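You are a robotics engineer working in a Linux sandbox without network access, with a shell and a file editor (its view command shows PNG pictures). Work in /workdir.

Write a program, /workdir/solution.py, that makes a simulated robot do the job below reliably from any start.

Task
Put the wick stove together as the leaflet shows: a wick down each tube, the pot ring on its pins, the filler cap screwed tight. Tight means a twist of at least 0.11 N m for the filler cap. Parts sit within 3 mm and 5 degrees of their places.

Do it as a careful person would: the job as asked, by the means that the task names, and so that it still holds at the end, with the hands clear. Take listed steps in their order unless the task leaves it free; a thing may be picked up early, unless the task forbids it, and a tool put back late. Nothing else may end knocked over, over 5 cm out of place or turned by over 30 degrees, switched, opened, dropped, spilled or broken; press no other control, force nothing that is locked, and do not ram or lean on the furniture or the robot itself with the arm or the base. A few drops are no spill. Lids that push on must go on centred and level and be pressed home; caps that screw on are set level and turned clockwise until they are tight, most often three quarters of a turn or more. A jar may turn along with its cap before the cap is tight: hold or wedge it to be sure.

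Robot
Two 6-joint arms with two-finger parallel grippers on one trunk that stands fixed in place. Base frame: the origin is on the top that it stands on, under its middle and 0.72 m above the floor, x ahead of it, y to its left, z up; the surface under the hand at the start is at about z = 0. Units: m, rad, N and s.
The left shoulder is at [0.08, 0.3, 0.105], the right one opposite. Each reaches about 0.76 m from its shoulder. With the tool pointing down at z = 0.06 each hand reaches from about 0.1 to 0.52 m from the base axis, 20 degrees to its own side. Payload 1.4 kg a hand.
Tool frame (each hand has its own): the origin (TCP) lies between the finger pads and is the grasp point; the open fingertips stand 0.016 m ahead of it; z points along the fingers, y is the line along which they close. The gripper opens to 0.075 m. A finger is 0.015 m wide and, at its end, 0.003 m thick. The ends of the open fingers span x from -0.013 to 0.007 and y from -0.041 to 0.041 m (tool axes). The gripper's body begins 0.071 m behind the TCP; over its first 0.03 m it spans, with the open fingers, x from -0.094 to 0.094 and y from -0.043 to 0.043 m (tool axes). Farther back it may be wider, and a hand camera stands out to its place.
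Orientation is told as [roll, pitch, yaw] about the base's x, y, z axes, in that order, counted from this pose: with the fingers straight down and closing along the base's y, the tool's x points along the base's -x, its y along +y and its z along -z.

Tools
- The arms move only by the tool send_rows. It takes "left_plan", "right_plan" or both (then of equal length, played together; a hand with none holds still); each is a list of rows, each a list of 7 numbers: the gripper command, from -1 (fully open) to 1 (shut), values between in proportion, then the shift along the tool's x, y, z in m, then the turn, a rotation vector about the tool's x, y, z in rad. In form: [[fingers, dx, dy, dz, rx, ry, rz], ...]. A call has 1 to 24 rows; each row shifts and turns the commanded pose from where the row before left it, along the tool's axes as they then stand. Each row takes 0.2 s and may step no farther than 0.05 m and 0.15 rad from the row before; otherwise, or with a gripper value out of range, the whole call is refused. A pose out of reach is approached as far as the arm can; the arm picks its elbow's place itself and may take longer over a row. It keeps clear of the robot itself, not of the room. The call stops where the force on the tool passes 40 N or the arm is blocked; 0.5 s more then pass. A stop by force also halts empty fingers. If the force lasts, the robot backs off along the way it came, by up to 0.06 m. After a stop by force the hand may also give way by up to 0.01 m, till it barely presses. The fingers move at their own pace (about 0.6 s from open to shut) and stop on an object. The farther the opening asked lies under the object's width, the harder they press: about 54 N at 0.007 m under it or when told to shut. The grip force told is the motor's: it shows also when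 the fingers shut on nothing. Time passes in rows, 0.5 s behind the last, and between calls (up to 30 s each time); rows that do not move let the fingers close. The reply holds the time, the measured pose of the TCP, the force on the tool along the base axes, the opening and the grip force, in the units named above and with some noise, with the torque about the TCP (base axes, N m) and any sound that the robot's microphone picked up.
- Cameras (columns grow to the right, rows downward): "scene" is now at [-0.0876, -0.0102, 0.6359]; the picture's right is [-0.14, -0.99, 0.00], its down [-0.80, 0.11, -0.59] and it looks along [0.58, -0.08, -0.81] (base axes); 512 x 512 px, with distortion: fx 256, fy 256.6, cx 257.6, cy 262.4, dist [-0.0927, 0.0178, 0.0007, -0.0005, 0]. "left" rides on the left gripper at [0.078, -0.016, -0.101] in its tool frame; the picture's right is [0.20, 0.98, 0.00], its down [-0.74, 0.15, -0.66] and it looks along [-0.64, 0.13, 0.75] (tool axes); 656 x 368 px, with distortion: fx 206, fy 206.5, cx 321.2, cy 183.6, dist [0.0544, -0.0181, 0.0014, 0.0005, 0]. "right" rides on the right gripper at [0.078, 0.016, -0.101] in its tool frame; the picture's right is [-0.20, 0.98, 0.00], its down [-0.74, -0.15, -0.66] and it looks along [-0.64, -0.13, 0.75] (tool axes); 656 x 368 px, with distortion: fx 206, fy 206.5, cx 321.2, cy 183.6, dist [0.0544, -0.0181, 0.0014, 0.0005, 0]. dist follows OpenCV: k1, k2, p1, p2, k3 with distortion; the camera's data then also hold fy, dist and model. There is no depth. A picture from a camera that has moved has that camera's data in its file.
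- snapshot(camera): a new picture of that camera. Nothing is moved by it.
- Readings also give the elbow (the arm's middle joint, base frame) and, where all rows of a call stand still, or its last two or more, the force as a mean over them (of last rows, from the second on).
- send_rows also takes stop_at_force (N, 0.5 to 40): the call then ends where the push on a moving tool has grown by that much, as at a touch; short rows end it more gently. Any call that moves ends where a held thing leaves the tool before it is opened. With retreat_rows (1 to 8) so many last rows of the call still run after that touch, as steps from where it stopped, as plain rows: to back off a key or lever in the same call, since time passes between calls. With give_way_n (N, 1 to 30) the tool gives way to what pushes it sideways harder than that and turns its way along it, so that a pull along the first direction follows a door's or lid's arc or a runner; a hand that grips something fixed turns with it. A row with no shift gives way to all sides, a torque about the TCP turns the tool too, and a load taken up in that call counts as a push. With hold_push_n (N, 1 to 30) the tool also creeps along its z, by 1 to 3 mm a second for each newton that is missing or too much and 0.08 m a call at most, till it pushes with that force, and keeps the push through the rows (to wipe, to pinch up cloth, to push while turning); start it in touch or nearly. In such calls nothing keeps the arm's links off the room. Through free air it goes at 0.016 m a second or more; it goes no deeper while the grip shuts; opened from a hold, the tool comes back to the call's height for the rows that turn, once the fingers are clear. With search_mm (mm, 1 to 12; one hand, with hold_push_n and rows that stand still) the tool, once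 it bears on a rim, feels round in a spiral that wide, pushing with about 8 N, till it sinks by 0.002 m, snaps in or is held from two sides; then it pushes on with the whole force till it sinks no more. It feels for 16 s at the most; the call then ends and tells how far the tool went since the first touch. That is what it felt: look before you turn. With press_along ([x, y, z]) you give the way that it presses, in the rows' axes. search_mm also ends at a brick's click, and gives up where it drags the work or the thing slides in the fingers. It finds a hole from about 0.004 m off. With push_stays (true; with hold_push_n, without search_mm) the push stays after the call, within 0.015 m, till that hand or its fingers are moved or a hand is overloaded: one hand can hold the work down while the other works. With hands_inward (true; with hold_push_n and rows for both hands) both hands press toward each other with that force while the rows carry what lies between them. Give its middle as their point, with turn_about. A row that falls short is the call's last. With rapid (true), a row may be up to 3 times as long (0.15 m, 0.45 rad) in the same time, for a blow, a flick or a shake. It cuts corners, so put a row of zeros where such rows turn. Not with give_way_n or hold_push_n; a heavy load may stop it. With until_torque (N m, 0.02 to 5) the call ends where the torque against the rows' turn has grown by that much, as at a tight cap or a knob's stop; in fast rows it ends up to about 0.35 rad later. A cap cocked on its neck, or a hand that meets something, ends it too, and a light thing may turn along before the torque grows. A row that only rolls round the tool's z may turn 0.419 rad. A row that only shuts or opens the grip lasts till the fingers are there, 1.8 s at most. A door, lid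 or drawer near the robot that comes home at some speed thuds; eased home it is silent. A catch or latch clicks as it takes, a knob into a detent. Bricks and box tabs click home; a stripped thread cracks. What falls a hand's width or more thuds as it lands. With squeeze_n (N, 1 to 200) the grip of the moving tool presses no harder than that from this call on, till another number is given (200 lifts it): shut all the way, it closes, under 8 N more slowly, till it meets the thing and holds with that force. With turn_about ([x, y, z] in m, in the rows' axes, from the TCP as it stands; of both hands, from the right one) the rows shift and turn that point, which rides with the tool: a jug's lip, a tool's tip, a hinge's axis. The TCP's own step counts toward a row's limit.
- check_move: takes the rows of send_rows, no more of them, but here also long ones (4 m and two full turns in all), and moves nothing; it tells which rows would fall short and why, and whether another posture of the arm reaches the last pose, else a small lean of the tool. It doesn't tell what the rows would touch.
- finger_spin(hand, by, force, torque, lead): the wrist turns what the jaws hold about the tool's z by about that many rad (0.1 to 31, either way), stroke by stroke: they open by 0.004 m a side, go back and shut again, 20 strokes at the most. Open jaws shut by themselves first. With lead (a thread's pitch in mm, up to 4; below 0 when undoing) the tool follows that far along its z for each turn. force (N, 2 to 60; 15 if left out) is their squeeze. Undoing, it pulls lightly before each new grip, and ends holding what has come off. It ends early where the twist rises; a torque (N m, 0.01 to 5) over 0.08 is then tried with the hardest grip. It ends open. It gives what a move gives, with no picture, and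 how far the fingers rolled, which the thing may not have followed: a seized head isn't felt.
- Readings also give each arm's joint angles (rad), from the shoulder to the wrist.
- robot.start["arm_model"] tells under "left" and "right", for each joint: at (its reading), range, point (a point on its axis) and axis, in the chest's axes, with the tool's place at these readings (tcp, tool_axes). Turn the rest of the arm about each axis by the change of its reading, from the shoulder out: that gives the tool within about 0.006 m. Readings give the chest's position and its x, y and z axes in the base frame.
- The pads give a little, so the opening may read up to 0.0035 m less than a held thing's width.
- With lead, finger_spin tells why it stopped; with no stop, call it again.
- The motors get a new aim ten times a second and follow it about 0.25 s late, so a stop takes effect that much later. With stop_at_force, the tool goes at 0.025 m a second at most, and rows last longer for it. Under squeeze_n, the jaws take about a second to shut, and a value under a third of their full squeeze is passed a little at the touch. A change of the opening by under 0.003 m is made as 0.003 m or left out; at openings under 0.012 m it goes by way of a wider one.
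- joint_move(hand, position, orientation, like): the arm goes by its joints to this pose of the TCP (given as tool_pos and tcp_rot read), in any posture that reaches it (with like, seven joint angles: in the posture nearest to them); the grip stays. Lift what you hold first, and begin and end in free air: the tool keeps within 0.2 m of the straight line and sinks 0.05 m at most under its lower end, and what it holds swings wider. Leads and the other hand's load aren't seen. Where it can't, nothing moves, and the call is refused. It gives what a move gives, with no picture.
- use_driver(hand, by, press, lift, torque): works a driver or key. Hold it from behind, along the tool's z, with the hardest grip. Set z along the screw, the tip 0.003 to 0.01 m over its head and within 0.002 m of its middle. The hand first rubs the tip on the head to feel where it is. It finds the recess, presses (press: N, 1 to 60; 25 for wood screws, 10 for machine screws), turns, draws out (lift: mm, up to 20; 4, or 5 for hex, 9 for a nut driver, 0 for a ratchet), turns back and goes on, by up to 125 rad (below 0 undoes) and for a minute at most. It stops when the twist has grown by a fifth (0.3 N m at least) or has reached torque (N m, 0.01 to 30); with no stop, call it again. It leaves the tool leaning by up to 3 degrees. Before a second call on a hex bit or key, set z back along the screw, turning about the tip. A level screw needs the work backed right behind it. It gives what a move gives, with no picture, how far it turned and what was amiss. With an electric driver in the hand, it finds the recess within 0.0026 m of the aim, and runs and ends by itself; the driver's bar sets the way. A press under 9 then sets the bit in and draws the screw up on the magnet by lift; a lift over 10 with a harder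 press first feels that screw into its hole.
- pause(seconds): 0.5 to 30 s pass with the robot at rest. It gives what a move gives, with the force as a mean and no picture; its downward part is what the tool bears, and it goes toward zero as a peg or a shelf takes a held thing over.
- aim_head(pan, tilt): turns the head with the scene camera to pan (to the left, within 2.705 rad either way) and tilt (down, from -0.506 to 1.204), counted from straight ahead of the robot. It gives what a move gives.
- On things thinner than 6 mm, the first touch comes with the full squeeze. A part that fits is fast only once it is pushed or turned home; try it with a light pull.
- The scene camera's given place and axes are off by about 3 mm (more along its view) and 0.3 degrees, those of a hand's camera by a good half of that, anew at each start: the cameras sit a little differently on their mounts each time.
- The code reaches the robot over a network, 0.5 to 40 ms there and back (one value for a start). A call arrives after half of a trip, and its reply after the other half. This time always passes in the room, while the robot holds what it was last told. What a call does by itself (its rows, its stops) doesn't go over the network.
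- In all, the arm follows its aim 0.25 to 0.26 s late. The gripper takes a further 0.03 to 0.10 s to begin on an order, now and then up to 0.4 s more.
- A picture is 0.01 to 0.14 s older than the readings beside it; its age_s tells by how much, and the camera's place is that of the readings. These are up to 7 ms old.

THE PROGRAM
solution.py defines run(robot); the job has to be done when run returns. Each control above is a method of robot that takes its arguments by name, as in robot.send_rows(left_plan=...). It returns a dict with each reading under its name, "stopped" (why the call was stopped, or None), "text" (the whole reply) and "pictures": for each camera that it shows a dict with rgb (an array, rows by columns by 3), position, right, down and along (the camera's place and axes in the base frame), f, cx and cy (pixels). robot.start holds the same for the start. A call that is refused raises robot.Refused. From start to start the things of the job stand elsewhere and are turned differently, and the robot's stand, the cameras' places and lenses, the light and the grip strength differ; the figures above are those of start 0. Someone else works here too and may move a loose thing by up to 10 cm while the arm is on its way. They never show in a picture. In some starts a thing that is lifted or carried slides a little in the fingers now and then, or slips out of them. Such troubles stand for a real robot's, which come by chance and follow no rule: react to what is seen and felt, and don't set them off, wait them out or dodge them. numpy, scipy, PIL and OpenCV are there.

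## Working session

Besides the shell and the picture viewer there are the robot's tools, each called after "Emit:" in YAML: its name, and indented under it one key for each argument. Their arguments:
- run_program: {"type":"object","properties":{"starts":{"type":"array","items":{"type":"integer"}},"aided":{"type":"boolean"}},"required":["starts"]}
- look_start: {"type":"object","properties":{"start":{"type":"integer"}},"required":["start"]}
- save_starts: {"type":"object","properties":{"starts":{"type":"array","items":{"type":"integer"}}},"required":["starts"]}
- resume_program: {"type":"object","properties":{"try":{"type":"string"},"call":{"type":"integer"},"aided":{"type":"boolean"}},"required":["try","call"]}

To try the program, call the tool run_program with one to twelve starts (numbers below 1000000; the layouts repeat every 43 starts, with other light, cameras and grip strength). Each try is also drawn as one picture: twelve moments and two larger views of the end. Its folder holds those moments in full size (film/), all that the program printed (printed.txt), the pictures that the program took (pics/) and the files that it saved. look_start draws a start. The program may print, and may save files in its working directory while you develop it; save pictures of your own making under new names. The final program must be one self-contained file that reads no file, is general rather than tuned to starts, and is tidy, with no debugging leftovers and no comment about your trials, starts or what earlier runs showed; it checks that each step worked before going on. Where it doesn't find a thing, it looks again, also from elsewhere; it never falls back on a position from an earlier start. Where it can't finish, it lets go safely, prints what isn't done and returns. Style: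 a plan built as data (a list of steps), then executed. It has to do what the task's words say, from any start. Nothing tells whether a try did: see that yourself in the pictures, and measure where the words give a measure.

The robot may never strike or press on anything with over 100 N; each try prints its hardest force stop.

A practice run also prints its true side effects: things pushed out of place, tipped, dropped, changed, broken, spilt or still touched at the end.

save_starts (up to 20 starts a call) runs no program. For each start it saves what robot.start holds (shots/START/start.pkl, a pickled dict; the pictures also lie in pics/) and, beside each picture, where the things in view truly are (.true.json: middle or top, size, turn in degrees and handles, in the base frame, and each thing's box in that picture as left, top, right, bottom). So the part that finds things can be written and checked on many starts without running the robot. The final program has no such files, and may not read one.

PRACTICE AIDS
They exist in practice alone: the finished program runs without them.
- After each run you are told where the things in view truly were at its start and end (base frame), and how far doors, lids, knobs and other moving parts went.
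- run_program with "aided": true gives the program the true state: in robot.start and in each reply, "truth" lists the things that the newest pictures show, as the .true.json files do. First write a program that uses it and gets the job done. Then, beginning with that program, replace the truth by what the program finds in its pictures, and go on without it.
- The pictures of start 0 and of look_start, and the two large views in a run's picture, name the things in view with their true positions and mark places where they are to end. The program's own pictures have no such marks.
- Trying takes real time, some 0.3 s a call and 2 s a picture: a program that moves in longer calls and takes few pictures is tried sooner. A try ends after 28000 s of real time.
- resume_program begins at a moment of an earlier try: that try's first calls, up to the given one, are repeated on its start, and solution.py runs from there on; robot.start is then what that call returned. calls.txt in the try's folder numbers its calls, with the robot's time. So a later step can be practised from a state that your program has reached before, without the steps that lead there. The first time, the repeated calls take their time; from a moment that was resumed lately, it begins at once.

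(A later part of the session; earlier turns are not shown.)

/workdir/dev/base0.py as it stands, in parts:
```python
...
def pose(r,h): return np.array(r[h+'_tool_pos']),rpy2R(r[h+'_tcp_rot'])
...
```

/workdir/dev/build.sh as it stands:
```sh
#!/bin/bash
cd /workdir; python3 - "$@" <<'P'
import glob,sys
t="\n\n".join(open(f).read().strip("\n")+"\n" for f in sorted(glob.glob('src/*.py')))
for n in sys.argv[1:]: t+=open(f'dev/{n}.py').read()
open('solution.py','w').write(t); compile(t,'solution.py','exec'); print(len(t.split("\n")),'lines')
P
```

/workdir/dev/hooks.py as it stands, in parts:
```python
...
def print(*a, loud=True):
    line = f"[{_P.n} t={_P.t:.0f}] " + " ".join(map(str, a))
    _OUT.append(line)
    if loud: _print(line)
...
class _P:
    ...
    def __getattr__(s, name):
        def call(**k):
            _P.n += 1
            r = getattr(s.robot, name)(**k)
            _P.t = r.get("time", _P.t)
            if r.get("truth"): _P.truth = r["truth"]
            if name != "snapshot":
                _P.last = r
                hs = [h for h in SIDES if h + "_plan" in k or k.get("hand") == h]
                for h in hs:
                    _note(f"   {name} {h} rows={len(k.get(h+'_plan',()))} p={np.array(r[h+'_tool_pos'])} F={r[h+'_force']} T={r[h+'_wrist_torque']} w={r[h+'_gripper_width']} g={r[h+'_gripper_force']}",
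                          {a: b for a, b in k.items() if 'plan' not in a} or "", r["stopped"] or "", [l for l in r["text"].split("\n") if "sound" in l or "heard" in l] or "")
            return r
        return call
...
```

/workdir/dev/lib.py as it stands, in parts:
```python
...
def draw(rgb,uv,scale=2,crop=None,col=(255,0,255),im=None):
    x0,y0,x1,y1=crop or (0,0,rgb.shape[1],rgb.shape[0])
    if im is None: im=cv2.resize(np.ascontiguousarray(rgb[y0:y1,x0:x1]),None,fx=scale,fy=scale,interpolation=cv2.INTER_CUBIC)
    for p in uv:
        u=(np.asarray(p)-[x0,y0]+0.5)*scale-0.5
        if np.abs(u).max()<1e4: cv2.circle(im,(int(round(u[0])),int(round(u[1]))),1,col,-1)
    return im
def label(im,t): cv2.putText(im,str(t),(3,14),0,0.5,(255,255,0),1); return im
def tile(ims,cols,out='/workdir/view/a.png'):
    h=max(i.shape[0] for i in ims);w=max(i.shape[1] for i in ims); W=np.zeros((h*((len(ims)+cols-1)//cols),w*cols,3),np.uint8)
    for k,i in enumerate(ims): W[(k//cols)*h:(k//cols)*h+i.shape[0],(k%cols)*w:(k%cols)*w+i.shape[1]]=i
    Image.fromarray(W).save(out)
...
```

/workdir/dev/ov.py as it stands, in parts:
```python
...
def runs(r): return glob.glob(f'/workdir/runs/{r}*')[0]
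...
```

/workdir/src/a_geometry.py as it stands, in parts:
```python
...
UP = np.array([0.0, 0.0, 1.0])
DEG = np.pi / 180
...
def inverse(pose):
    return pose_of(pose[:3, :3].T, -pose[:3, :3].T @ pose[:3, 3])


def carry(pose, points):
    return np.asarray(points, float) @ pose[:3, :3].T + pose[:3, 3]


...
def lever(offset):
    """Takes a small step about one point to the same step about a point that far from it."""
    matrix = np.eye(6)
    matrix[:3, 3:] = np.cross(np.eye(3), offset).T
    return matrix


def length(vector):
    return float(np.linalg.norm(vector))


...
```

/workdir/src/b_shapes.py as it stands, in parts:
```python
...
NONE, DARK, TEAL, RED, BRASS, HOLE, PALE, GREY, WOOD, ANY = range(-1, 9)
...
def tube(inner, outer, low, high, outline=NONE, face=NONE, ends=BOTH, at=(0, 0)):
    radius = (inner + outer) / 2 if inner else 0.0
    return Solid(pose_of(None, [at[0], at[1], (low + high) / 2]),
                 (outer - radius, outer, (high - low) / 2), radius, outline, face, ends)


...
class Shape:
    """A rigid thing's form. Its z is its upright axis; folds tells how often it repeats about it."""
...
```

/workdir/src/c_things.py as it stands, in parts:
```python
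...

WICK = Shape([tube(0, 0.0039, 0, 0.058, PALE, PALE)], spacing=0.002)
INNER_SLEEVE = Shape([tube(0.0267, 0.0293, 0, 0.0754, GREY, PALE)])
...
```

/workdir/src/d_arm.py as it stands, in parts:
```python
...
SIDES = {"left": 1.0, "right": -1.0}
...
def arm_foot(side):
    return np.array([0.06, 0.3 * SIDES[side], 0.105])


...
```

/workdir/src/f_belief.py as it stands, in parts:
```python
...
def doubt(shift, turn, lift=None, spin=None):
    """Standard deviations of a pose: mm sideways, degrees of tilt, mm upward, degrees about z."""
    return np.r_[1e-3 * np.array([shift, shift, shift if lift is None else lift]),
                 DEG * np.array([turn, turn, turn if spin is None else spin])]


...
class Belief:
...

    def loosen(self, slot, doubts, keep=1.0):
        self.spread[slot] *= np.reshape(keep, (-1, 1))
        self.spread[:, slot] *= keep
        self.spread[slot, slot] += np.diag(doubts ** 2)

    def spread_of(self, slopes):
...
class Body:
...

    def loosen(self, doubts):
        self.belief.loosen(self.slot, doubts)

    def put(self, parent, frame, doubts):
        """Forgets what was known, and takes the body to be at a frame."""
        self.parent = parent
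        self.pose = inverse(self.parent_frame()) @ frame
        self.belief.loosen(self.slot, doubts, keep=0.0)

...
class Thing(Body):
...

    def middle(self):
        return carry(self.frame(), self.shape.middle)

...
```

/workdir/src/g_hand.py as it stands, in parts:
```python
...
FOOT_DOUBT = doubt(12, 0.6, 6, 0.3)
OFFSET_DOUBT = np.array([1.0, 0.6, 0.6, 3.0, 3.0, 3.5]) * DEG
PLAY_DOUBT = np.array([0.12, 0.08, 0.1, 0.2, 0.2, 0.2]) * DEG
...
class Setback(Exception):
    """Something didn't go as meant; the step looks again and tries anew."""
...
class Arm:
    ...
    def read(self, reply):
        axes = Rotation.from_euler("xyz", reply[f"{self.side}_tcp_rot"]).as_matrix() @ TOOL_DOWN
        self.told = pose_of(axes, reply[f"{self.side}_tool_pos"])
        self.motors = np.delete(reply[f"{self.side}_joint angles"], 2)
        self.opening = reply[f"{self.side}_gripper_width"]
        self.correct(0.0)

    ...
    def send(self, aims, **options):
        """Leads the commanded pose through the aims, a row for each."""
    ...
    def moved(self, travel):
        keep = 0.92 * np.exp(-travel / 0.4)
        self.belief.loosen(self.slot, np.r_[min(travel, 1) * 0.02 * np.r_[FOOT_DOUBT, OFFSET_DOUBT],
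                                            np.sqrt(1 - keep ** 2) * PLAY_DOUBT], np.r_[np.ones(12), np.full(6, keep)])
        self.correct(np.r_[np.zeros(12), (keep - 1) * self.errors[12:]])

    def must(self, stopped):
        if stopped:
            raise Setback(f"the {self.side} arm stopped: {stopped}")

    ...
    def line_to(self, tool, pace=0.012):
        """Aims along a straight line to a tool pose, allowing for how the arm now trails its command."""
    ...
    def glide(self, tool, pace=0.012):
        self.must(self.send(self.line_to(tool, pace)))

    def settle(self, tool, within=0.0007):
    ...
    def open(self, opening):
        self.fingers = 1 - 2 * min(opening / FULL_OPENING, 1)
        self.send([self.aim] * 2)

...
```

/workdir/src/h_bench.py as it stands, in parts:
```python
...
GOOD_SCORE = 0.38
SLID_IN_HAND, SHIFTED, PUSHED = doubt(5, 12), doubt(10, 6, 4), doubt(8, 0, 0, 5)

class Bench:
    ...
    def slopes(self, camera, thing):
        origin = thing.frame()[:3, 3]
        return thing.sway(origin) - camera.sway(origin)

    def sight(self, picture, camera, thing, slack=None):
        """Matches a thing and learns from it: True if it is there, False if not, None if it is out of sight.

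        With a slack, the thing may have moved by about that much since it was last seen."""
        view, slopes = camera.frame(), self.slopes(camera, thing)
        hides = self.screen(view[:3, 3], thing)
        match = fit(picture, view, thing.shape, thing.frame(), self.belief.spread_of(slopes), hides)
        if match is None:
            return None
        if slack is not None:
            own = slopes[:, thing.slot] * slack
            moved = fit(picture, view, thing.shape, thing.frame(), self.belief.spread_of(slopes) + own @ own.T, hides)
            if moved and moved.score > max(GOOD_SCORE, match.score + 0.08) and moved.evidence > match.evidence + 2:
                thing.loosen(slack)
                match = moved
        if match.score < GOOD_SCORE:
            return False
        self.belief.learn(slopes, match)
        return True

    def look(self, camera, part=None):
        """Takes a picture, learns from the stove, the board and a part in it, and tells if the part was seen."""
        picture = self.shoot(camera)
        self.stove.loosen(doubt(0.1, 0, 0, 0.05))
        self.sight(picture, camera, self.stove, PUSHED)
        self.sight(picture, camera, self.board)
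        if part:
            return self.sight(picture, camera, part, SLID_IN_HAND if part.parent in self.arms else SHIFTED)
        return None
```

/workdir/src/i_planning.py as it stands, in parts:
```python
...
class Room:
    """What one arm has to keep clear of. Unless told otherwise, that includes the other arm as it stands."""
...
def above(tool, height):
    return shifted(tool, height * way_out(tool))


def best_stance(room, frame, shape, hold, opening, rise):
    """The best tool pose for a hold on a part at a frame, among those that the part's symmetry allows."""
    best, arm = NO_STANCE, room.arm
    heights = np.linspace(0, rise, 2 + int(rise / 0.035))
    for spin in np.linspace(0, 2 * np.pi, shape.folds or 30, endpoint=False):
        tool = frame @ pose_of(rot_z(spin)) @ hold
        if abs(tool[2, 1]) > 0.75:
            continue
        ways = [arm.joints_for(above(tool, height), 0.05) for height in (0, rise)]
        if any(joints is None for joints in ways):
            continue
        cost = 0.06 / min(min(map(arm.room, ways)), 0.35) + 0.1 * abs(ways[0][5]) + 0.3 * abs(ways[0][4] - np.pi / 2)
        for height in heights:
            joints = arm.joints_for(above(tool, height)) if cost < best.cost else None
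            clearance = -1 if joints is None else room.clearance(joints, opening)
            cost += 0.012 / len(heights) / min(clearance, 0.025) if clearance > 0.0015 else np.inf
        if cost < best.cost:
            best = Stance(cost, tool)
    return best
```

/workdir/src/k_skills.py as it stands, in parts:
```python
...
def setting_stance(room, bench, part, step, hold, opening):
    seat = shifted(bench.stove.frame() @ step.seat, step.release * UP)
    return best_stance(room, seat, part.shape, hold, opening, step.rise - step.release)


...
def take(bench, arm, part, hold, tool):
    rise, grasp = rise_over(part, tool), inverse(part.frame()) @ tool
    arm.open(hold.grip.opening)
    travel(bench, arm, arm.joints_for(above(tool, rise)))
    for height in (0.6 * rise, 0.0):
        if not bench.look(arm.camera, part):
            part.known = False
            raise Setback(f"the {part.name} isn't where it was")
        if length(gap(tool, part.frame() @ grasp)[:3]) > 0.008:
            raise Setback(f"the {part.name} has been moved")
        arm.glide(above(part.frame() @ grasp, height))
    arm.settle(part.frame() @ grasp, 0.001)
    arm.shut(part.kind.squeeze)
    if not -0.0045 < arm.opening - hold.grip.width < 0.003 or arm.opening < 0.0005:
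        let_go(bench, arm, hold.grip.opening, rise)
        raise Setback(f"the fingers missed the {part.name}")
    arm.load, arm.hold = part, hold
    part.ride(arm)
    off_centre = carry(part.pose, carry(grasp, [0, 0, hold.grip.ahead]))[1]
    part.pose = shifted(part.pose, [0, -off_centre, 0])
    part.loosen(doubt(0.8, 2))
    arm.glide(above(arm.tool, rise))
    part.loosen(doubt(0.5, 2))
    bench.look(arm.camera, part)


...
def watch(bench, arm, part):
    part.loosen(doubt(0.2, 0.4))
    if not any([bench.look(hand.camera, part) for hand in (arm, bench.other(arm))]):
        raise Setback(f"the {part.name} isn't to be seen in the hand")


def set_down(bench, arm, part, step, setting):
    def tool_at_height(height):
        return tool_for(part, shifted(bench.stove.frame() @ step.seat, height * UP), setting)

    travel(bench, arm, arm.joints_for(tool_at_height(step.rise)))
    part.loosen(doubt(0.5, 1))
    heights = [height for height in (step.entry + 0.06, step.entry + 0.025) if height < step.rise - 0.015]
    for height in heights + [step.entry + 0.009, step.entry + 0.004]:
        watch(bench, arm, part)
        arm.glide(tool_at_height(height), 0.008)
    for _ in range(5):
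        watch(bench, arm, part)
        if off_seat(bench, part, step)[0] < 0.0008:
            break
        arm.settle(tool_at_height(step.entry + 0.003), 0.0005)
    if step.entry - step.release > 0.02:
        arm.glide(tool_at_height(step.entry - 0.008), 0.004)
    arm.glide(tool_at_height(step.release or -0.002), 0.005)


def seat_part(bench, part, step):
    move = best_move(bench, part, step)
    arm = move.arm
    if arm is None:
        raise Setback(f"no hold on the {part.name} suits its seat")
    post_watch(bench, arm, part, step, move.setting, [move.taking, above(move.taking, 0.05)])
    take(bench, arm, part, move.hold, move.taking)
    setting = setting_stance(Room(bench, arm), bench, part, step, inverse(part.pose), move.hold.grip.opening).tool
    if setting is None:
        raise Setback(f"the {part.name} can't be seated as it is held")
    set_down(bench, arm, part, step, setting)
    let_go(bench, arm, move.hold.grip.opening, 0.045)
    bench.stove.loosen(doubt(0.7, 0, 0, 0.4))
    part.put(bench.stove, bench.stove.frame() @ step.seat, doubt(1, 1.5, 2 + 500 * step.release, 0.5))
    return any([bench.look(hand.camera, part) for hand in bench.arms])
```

View /workdir/view/a.png

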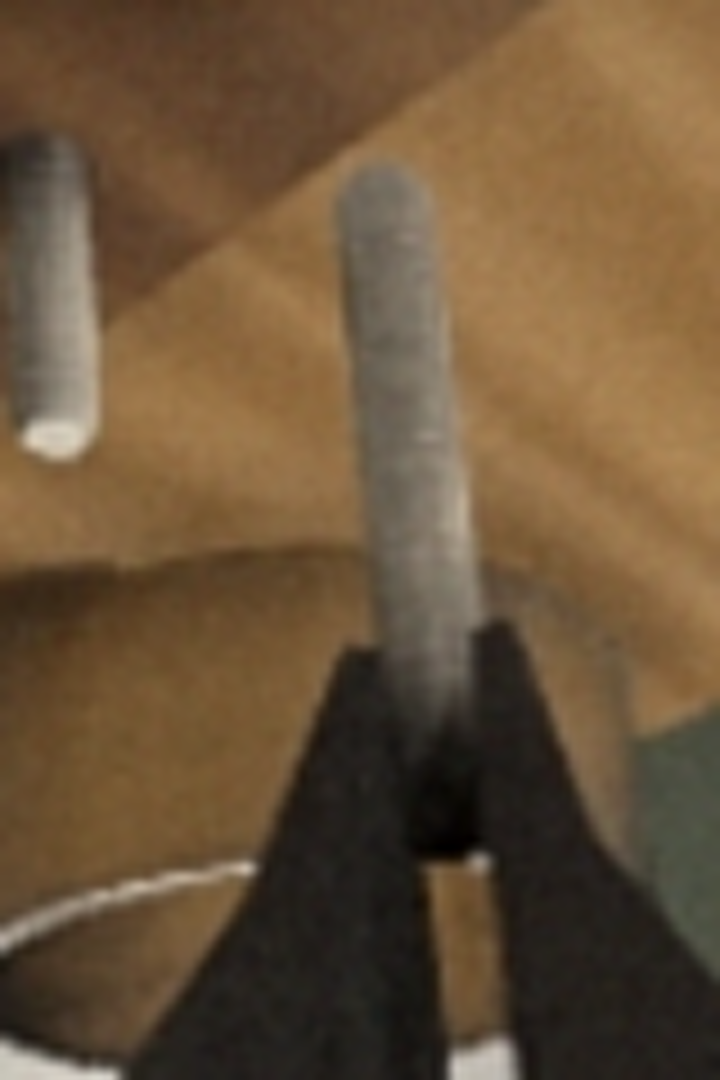

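```bash
cd /workdir && python3 - <<'E'
def sub(f,a,b,c=1):
    s=open(f).read(); assert s.count(a)>=1,(f,a); open(f,'w').write(s.replace(a,b) if c==0 else s.replace(a,b,c))
sub('src/f_belief.py','''    def loosen(self, slot, doubts, keep=1.0):
        self.spread[slot] *= np.reshape(keep, (-1, 1))
        self.spread[:, slot] *= keep
        self.spread[slot, slot] += np.diag(doubts ** 2)
''','''    def loosen(self, slot, leeway, keep=1.0):
        self.spread[slot] *= np.reshape(keep, (-1, 1))
        self.spread[:, slot] *= keep
        self.spread[slot, slot] += leeway @ leeway.T
''')
sub('src/f_belief.py','''    def loosen(self, doubts):
        self.belief.loosen(self.slot, doubts)
''','''    def leeway(self, doubts):
        return np.diag(doubts)

    def loosen(self, doubts):
        self.belief.loosen(self.slot, self.leeway(doubts))
''')
sub('src/f_belief.py','self.belief.loosen(self.slot, doubts, keep=0.0)','self.belief.loosen(self.slot, self.leeway(doubts), keep=0.0)')
sub('src/f_belief.py','''    def middle(self):''','''    def held(self):
        return isinstance(self.parent, Arm)

    def leeway(self, doubts):
        """The steps that it may have made. It turns about its middle, or about where it is pinched."""
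        pivot = self.parent.hold.grip.ahead * UP if self.held() else carry(self.pose, self.shape.middle)
        return lever(self.pose[:3, 3] - pivot) * doubts

    def middle(self):''')
sub('src/g_hand.py','''        self.belief.loosen(self.slot, np.r_[min(travel, 1) * 0.02 * np.r_[FOOT_DOUBT, OFFSET_DOUBT],
                                            np.sqrt(1 - keep ** 2) * PLAY_DOUBT], np.r_[np.ones(12), np.full(6, keep)])
''','''        doubts = np.r_[min(travel, 1) * 0.02 * np.r_[FOOT_DOUBT, OFFSET_DOUBT], np.sqrt(1 - keep ** 2) * PLAY_DOUBT]
        self.belief.loosen(self.slot, np.diag(doubts), np.r_[np.ones(12), np.full(6, keep)])
''')
sub('src/g_hand.py','''        self.must(self.send(self.line_to(tool, pace)))
''','''        aims = self.line_to(tool, pace)
        self.must(self.send(aims + aims[-1:]))
''')
sub('src/h_bench.py','SLID_IN_HAND, SHIFTED, PUSHED = doubt(5, 12), doubt(10, 6, 4), doubt(8, 0, 0, 5)',
'''SHIFTED, PUSHED = doubt(10, 6, 4), doubt(8, 0, 0, 5)
SLID_IN_HAND = np.array([0.003, 0.0003, 0.004, 1.5 * DEG, 8 * DEG, 1.5 * DEG])''')
sub('src/h_bench.py','own = slopes[:, thing.slot] * slack','own = slopes[:, thing.slot] @ thing.leeway(slack)')
sub('src/h_bench.py','SLID_IN_HAND if part.parent in self.arms else SHIFTED','SLID_IN_HAND if part.held() else SHIFTED')
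sub('src/k_skills.py','''    part.loosen(doubt(0.8, 2))
    arm.glide(above(arm.tool, rise))
    part.loosen(doubt(0.5, 2))
''','''    part.loosen(doubt(0.8, 2))
    arm.glide(above(arm.tool, rise))
    part.loosen(0.3 * SLID_IN_HAND)
''')
sub('src/k_skills.py','''    setting = setting_stance(Room(bench, arm), bench, part, step, inverse(part.pose), move.hold.grip.opening).tool
    if setting is None:
        raise Setback(f"the {part.name} can't be seated as it is held")
    set_down(bench, arm, part, step, setting)
''','''    set_down(bench, arm, part, step, move.setting)
''')
sub('src/k_skills.py','''    part.loosen(doubt(0.2, 0.4))
''','''    part.loosen(doubt(0.1, 0.2))
''')
sub('src/k_skills.py','''    part.loosen(doubt(0.5, 1))
''','''    part.loosen(0.2 * SLID_IN_HAND)
''')
sub('src/c_things.py','WICK = Shape([tube(0, 0.0039, 0, 0.058, PALE, PALE)], spacing=0.002)','WICK = Shape([tube(0, 0.0039, 0.002, 0.058, PALE, PALE), tube(0, 0.002, 0, 0.002)], spacing=0.002)')
sub('src/i_planning.py','''        cost = 0.06 / min(min(map(arm.room, ways)), 0.35) + 0.1 * abs(ways[0][5]) + 0.3 * abs(ways[0][4] - np.pi / 2)
''','''        cost = (0.06 / min(min(map(arm.room, ways)), 0.35) + 0.1 * abs(ways[0][5]) + 0.3 * abs(ways[0][4] - np.pi / 2)
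                + 3 * max(length((tool[:3, 3] - arm_foot(arm.side))[:2]) - 0.42, 0))
''')
sub('dev/hooks.py','''[l for l in r["text"].split("\\n") if "sound" in l or "heard" in l] or "")''','''[l for l in r["text"].split("\\n") if not l.startswith(("time", "left_", "right_", "chest", "head"))] or "")''')
E
dev/build.sh aid hooks
```

```text
1395 lines
```

Emit:
run_program:
  starts: [3]
  aided: true

```text
start 3: the program ran to its end; ended at 84 s after 52 calls; force stops 0; side effects: ks wick is still touched; picture: runs/011_start3/film.png
truly, at the start (base frame, m): waxed wick middle [0.3, 0.195, 0.044], turned -90.0 degrees; waxed wick middle [0.34, 0.195, 0.044], turned -90.0 degrees; waxed wick middle [0.38, 0.195, 0.044], turned -90.0 degrees; waxed wick middle [0.3, 0.155, 0.044], turned -90.0 degrees; waxed wick middle [0.34, 0.155, 0.044], turned -90.0 degrees; waxed wick middle [0.38, 0.155, 0.044], turned -90.0 degrees; inner sleeve middle [0.522, 0.166, 0.053], turned -168.0 degrees; outer sleeve middle [0.203, 0.351, 0.055], turned 36.0 degrees; wind shield middle [0.452, 0.345, 0.043], turned -105.0 degrees; flame spreader middle [0.204, -0.363, 0.028], turned 59.0 degrees; pot ring middle [0.42, -0.336, 0.039], turned -90.0 degrees; filler cap middle [0.295, -0.246, 0.024], turned -96.0 degrees; wick stove leaflet middle [0.628, -0.29, 0.133], turned -90.0 degrees; stove tank middle [0.315, -0.041, 0.111], turned -90.0 degrees; wick board middle [0.36, -0.03, 0.022], turned -90.0 degrees
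truly, at the end (base frame, m): waxed wick middle [0.339, -0.002, 0.134], turned -68.0 degrees; waxed wick middle [0.34, 0.195, 0.044], turned -90.0 degrees; waxed wick middle [0.38, 0.195, 0.044], turned -90.0 degrees; waxed wick middle [0.3, 0.155, 0.044], turned -90.0 degrees; waxed wick middle [0.34, 0.155, 0.044], turned -90.0 degrees; waxed wick middle [0.38, 0.155, 0.044], turned -90.0 degrees; inner sleeve middle [0.522, 0.166, 0.053], turned -168.0 degrees; outer sleeve middle [0.203, 0.351, 0.055], turned 36.0 degrees; wind shield middle [0.452, 0.345, 0.043], turned -105.0 degrees; flame spreader middle [0.204, -0.363, 0.028], turned 59.0 degrees; pot ring middle [0.42, -0.336, 0.039], turned -90.0 degrees; filler cap middle [0.295, -0.246, 0.024], turned -96.0 degrees; stove tank middle [0.315, -0.041, 0.111], turned -90.0 degrees; wick board middle [0.36, -0.03, 0.022], turned -90.0 degrees; wick stove leaflet middle [0.628, -0.29, 0.133], turned -90.0 degrees
[52 t=84] setback: the left arm stopped: fell behind
[52 t=84] finished; cpu 10
```

```bash
cd /workdir && sed -n '/seat_part/,$p' runs/011_start3/trace.txt | cut -c1-330 | grep -v board | head -70; grep " wick" runs/011_start3/trace.txt | grep see | awk '{print $1}' | tr -d '[' | tr '\n' ' '
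```

```text
[24 t=48] > seat_part  wick wick
[24 t=48] > post_watch  left wick wick  
[25 t=53]    send_rows right rows=12 p=[ 0.3015 -0.1626  0.1931] F=[0.7, 0.7, 0.5] T=[0.01, 0.01, 0.04] w=0.075 g=0.1   ["right joints allow a turn about the tool's z of: [2.443, -1.92]"]
[25 t=53] < post_watch cpu 1.4s
[25 t=53] > take  left wick  
[26 t=55]    send_rows left rows=2 p=[0.3942 0.2946 0.1694] F=[-1.5, -0.7, -1.3] T=[0.04, -0.01, 0.0] w=0.0198 g=0.0   ["left joints allow a turn about the tool's z of: [2.269, -2.094]"]
[27 t=57]    send_rows left rows=8 p=[0.2959 0.1955 0.1166] F=[0.7, -0.4, 0.5] T=[0.03, 0.0, -0.02] w=0.0198 g=0.0   ["left joints allow a turn about the tool's z of: [2.269, -2.094]"]
[28 t=57]       see left stove: True 0.67/283 0.68/283 moved 7.1mm 0.5deg
[28 t=57]       see left wick: True 0.80/35 0.85/37 moved 2.5mm 0.3deg
[29 t=58]    send_rows left rows=4 p=[0.3015 0.1956 0.0995] F=[0.6, -0.2, 0.7] T=[0.01, 0.0, -0.02] w=0.0198 g=0.1   ["left joints allow a turn about the tool's z of: [2.269, -2.094]"]
[30 t=58]       see left stove: True 0.70/266 0.70/266 moved 1.4mm 0.2deg
[30 t=58]       see left wick: True 0.76/37 0.81/38 moved 0.6mm 0.2deg
[31 t=60]    send_rows left rows=5 p=[0.303  0.1962 0.0702] F=[-0.2, -0.5, 0.5] T=[0.0, 0.02, -0.01] w=0.0198 g=0.0   ["left joints allow a turn about the tool's z of: [2.269, -2.094]"]
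[32 t=61]    send_rows left rows=3 p=[0.3025 0.1969 0.0677] F=[0.5, -0.1, 0.7] T=[0.02, -0.02, -0.02] w=0.0198 g=0.0   ["left joints allow a turn about the tool's z of: [2.269, -2.094]"]
[33 t=64]    send_rows left rows=4 p=[0.3024 0.1951 0.0677] F=[-1.0, 0.1, -0.3] T=[-0.01, 0.01, -0.04] w=0.007 g=45.9 {'squeeze_n': 20}  ["left joints allow a turn about the tool's z of: [2.269, -2.094]"]
[34 t=66]    send_rows left rows=7 p=[0.3017 0.196  0.1127] F=[-1.4, 0.8, -0.3] T=[-0.04, -0.03, -0.02] w=0.007 g=46.1   ["left joints allow a turn about the tool's z of: [2.269, -2.094]"]
[35 t=66]       see left stove: True 0.69/272 0.70/272 moved 1.0mm 0.2deg
[35 t=66]       see left wick: True 0.84/51 0.88/54 moved 2.5mm 2.1deg
[35 t=66] < take cpu 0.8s
[35 t=66] > set_down  left wick wick 
[36 t=70]    send_rows left rows=18 p=[ 0.3514 -0.0047  0.1883] F=[-0.4, 1.6, -1.4] T=[0.0, -0.01, -0.04] w=0.007 g=45.7   ["left joints allow a turn about the tool's z of: [1.745, -1.047]"]
[37 t=70]       see left stove: True 0.80/233 0.80/233 moved 6.1mm 0.6deg
[37 t=70]       see left wick: True 0.52/47 0.46/48 moved 5.4mm 4.1deg
[38 t=70]       see right stove: True 0.75/337 0.75/337 moved 1.1mm 0.2deg
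[38 t=70]       see right wick: True 0.04/27 0.58/21 moved 11.7mm 3.8deg
[39 t=73]    send_rows left rows=5 p=[ 0.3429 -0.0026  0.1672] F=[0.5, 0.0, -0.8] T=[-0.01, 0.01, -0.06] w=0.007 g=45.3   ["left joints allow a turn about the tool's z of: [1.222, -1.047]"]
[40 t=73]       see left stove: True 0.75/258 0.75/258 moved 1.6mm 0.1deg
[40 t=73]       see left wick: True 0.50/37 0.51/47 moved 2.8mm 2.9deg
[41 t=73]       see right stove: True 0.76/337 0.76/337 moved 0.1mm 0.0deg
[41 t=73]       see right wick: True 0.59/22 0.60/22 moved 0.4mm 0.5deg
[42 t=74]    send_rows left rows=4 p=[ 0.3408 -0.0018  0.1665] F=[1.0, -1.2, -0.2] T=[0.06, -0.02, 0.03] w=0.007 g=45.1   ["left joints allow a turn about the tool's z of: [1.396, -1.047]"]
[43 t=74]       see left stove: True 0.75/263 0.76/263 moved 1.3mm 0.2deg
[43 t=74]       see left wick: True 0.58/38 0.59/42 moved 0.2mm 0.4deg
[44 t=74]       see right stove: True 0.76/337 0.75/337 moved 0.1mm 0.0deg
[44 t=74]       see right wick: True 0.52/22 0.58/21 moved 0.2mm 0.1deg
[44 t=74]       off_seat wick: side 1.4 up 59.8 tilt 0.8
[45 t=76]    send_rows left rows=3 p=[ 0.3425 -0.0009  0.1649] F=[0.3, -1.4, 0.8] T=[0.02, 0.01, 0.03] w=0.0068 g=45.1   ["left joints allow a turn about the tool's z of: [1.396, -1.047]"]
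[46 t=77]    send_rows left rows=3 p=[ 0.3426 -0.003   0.1662] F=[2.5, -2.1, 1.3] T=[0.07, 0.09, -0.05] w=0.0068 g=45.6   ["left joints allow a turn about the tool's z of: [1.396, -1.047]"]
[47 t=78]    send_rows left rows=3 p=[ 0.3426 -0.0018  0.1653] F=[-0.8, 0.2, 0.6] T=[0.01, -0.03, 0.01] w=0.0068 g=45.5   ["left joints allow a turn about the tool's z of: [1.222, -1.047]"]
[48 t=79]    send_rows left rows=3 p=[ 0.3424 -0.0023  0.1642] F=[-0.2, 1.4, 0.0] T=[0.0, -0.01, -0.01] w=0.0068 g=44.8   ["left joints allow a turn about the tool's z of: [1.222, -1.047]"]
[49 t=79]       see left stove: True 0.76/261 0.77/261 moved 1.4mm 0.2deg
[49 t=79]       see left wick: True 0.61/38 0.64/39 moved 0.1mm 0.2deg
[50 t=79]       see right stove: True 0.76/338 0.76/338 moved 0.1mm 0.0deg
[50 t=79]       see right wick: True 0.48/23 0.57/20 moved 0.1mm 0.1deg
[50 t=79]       off_seat wick: side 0.7 up 57.6 tilt 0.2
[51 t=81]    send_rows left rows=5 p=[ 0.342  -0.0019  0.1594] F=[0.9, -0.7, 4.1] T=[0.09, 0.09, -0.02] w=0.0068 g=45.3   ["left joints allow a turn about the tool's z of: [1.047, -1.047]"]
[52 t=84]    send_rows left rows=9 p=[ 0.3428 -0.0019  0.1579] F=[-3.3, 1.7, 15.0] T=[0.27, 0.39, -0.05] w=0.007 g=46.0   ["left joints allow a turn about the tool's z of: [0.698, -1.047]"]
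[52 t=84] < set_down cpu 2.1s
[52 t=84] < seat_part cpu 4.8s
[52 t=84] setback: the left arm stopped: fell behind
[52 t=84] left errors [-9.6 -2.4  6.8] [ 0.6 -0.2  0.1] [-0.66  0.86  0.34 -1.2  -0.34 -5.28]
[52 t=84] right errors [-3.  -3.1  0.3] [-0.1 -1.1  0. ] [ 0.28  0.78  0.22 -0.59  1.05  7.  ]
[52 t=84] stove [0. 0. 0.] [0. 0. 0.]
[52 t=84] wick [37.4 18.9 89.3] [-2.1 -3.2 22.2]
[52 t=84] wick [-14.6 175.9  -0.4] [-0.  0. -0.]
[52 t=84] wick [ 25.4 215.9  -0.4] [-0.  0. -0.]
[52 t=84] wick [ 25.4 175.9  -0.4] [-0.  0. -0.]
[52 t=84] wick [ 65.4 215.8  -0.4] [-0.  0. -0.]
[52 t=84] wick [ 65.4 175.8  -0.4] [-0.  0. -0.]
[52 t=84] inner sleeve [207.1 185.9   0.1] [-0.   0.   0.1]
[52 t=84] flame spreader [-110.9 -343.1    0.4] [-0.   0.   0.1]
[52 t=84] wind shield [137.1 364.9   0.3] [-0.   0.   0.1]
[52 t=84] outer sleeve [-111.9  370.9   -0.3] [-0.   0.   0.1]
[52 t=84] pot ring [ 105.1 -325.1   11.8] [-0.   0.   0.1]
[52 t=84] filler cap [ -19.9 -226.1    0.3] [-0.   0.   0.1]
[52 t=84] finished; cpu 10
28 30 35 37 38 40 41 43 44 49 50 
```

```bash
cd /workdir && RAW=1 C=4 O=360 S=100 python3 dev/ov.py 011 wick 35 37 38 41 49 50; python3 - <<'E'
import sys; sys.path.insert(0,'dev')
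from ov import *
run=runs('011'); L=pickle.load(open(run+'/log.pkl','rb'))
for l in L:
    if l['name']=='wick':
        m=carry(l['frame'],WICK.middle); o=min([o for o in l['truth'] if o['name']=='waxed wick'],key=lambda o:length(m-o['centre']))
        print(l['n'],carry(l['before'],WICK.middle),l['before'][:3,2],m,l['frame'][:3,2],o['centre'],o['tilt'])
E
```

```text
28 [0.3004 0.1951 0.0438] [-0. -0.  1.] [0.3005 0.1977 0.0438] [-0.0052  0.0032  1.    ] [0.3, 0.195, 0.044] 0
30 [0.3005 0.1974 0.0438] [-0.006   0.0033  1.    ] [0.3003 0.198  0.0438] [-0.0094  0.0027  1.    ] [0.3, 0.195, 0.044] 0
35 [0.2999 0.1974 0.0878] [-0.0075  0.0012  1.    ] [0.2986 0.1995 0.0886] [0.0171 0.0288 0.9994] [0.3, 0.197, 0.089] 2
37 [ 0.3507 -0.0043  0.1604] [-0.0111  0.0108  0.9999] [ 0.3481 -0.0044  0.1631] [0.0603 0.0164 0.998 ] [0.348, -0.005, 0.163] 1
38 [ 0.348  -0.0044  0.1631] [0.0607 0.0166 0.998 ] [ 0.3578 -0.0045  0.1628] [-0.0051  0.0194  0.9998] [0.348, -0.005, 0.163] 1
40 [ 0.3487 -0.0016  0.1416] [ 0.0076 -0.0079  0.9999] [ 0.3493 -0.0002  0.1412] [-0.0158 -0.0415  0.999 ] [0.339, -0.002, 0.141] 1
41 [ 0.3494 -0.0002  0.1412] [-0.0147 -0.0414  0.999 ] [ 0.3499 -0.0002  0.1409] [-0.0064 -0.0407  0.9992] [0.339, -0.002, 0.141] 1
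43 [ 0.3471 -0.001   0.1398] [-0.0038 -0.0155  0.9999] [ 0.3472 -0.0008  0.1398] [ 0.0001 -0.0127  0.9999] [0.336, -0.003, 0.14] 0
44 [ 0.3471 -0.0008  0.1398] [ 0.0001 -0.0127  0.9999] [ 0.347  -0.0007  0.14  ] [-0.0012 -0.0138  0.9999] [0.336, -0.003, 0.14] 0
49 [ 0.3489 -0.001   0.1379] [-0.0023  0.001   1.    ] [ 0.3489 -0.0009  0.1379] [-0.0002  0.0028  1.    ] [0.338, -0.003, 0.138] 1
50 [ 0.3488 -0.0009  0.1379] [-0.0002  0.0028  1.    ] [ 0.349  -0.0009  0.1379] [0.0007 0.0031 1.    ] [0.338, -0.003, 0.138] 1
```

View /workdir/view/a.png

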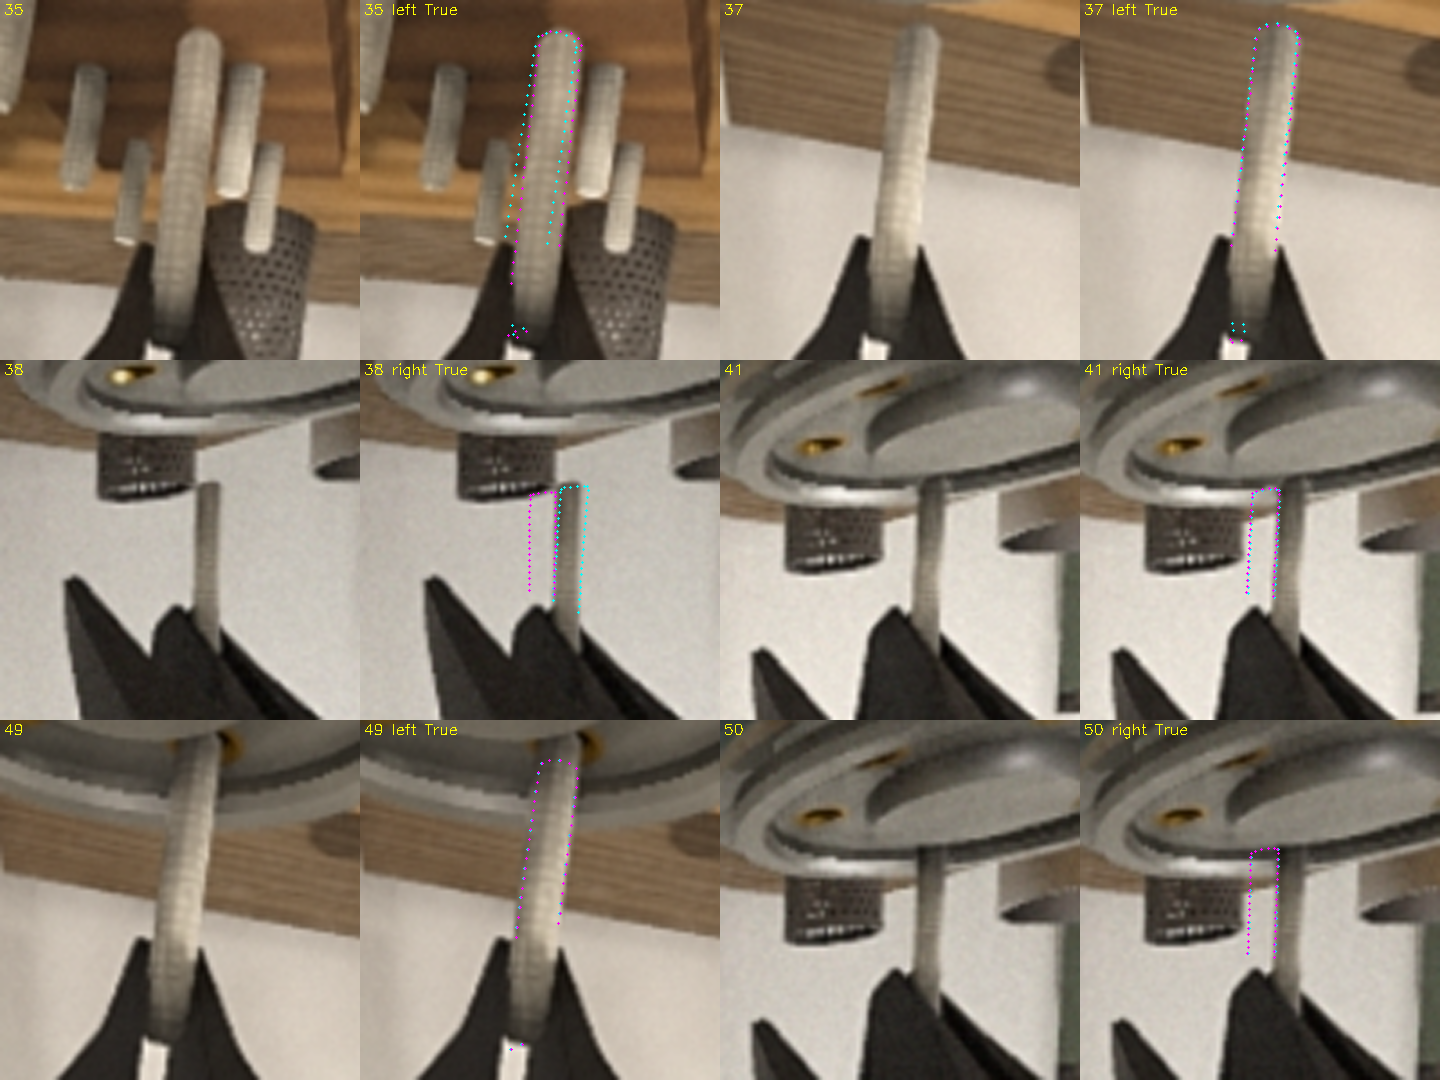

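```bash
cd /workdir && grep -E "^\[(28|30|37) " runs/011_start3/trace.txt; S=400 C=1 python3 dev/ov.py 011 '*' 28 49 50
```

```text
[28 t=57]       see left stove: True 0.67/283 0.68/283 moved 7.1mm 0.5deg
[28 t=57]       see left board: True 0.42/71 moved 1.0mm 0.2deg
[28 t=57]       see left wick: True 0.80/35 0.85/37 moved 2.5mm 0.3deg
[30 t=58]       see left stove: True 0.70/266 0.70/266 moved 1.4mm 0.2deg
[30 t=58]       see left board: True 0.43/68 moved 0.9mm 0.2deg
[30 t=58]       see left wick: True 0.76/37 0.81/38 moved 0.6mm 0.2deg
[37 t=70]       see left stove: True 0.80/233 0.80/233 moved 6.1mm 0.6deg
[37 t=70]       see left board: True 0.57/83 moved 0.4mm 0.1deg
[37 t=70]       see left wick: True 0.52/47 0.46/48 moved 5.4mm 4.1deg
```

View /workdir/view/a.png

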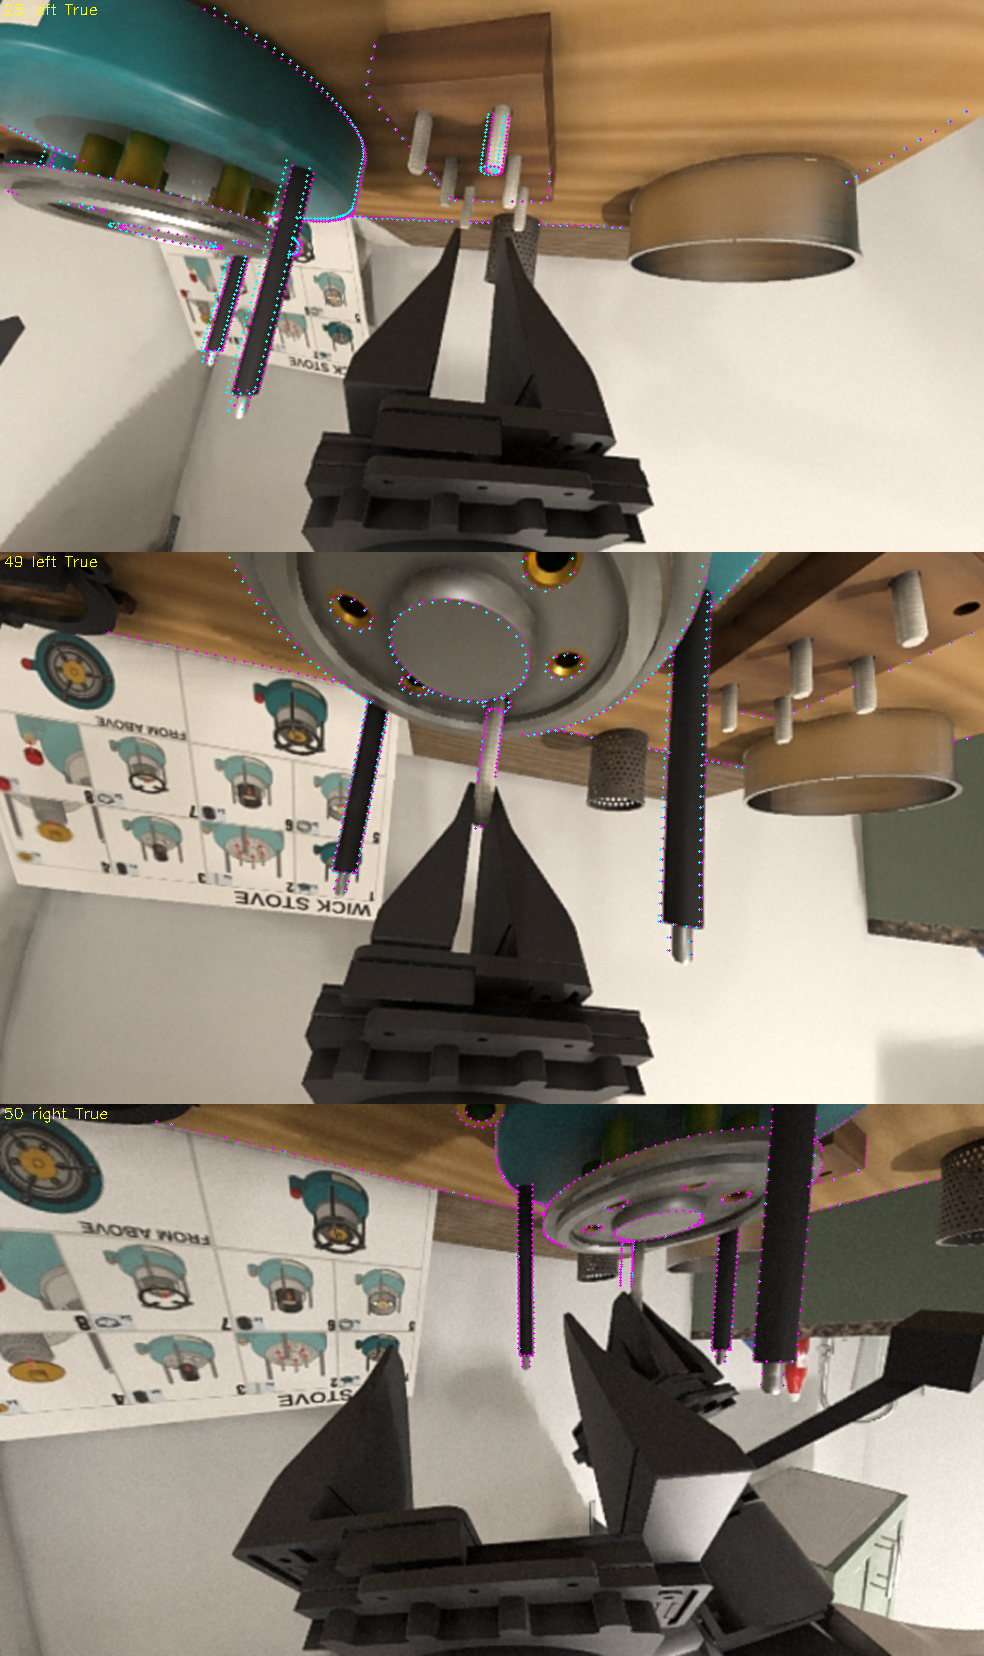

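```bash
cd /workdir && cat > dev/t.py <<'E'
from lib import *
ims=[]
for k in (0,3,7,12):
    s=pickle.load(open(f'shots/{k}/start.pkl','rb'))
    for h in SIDES:
        ims.append(label(draw(s['pictures'][h]['rgb'],[],3,(210,120,450,230)),f"{k} {h} {s[h+'_gripper_width']}"))
tile(ims,2)
E
python3 dev/t.py
```

```text
(no output)
```

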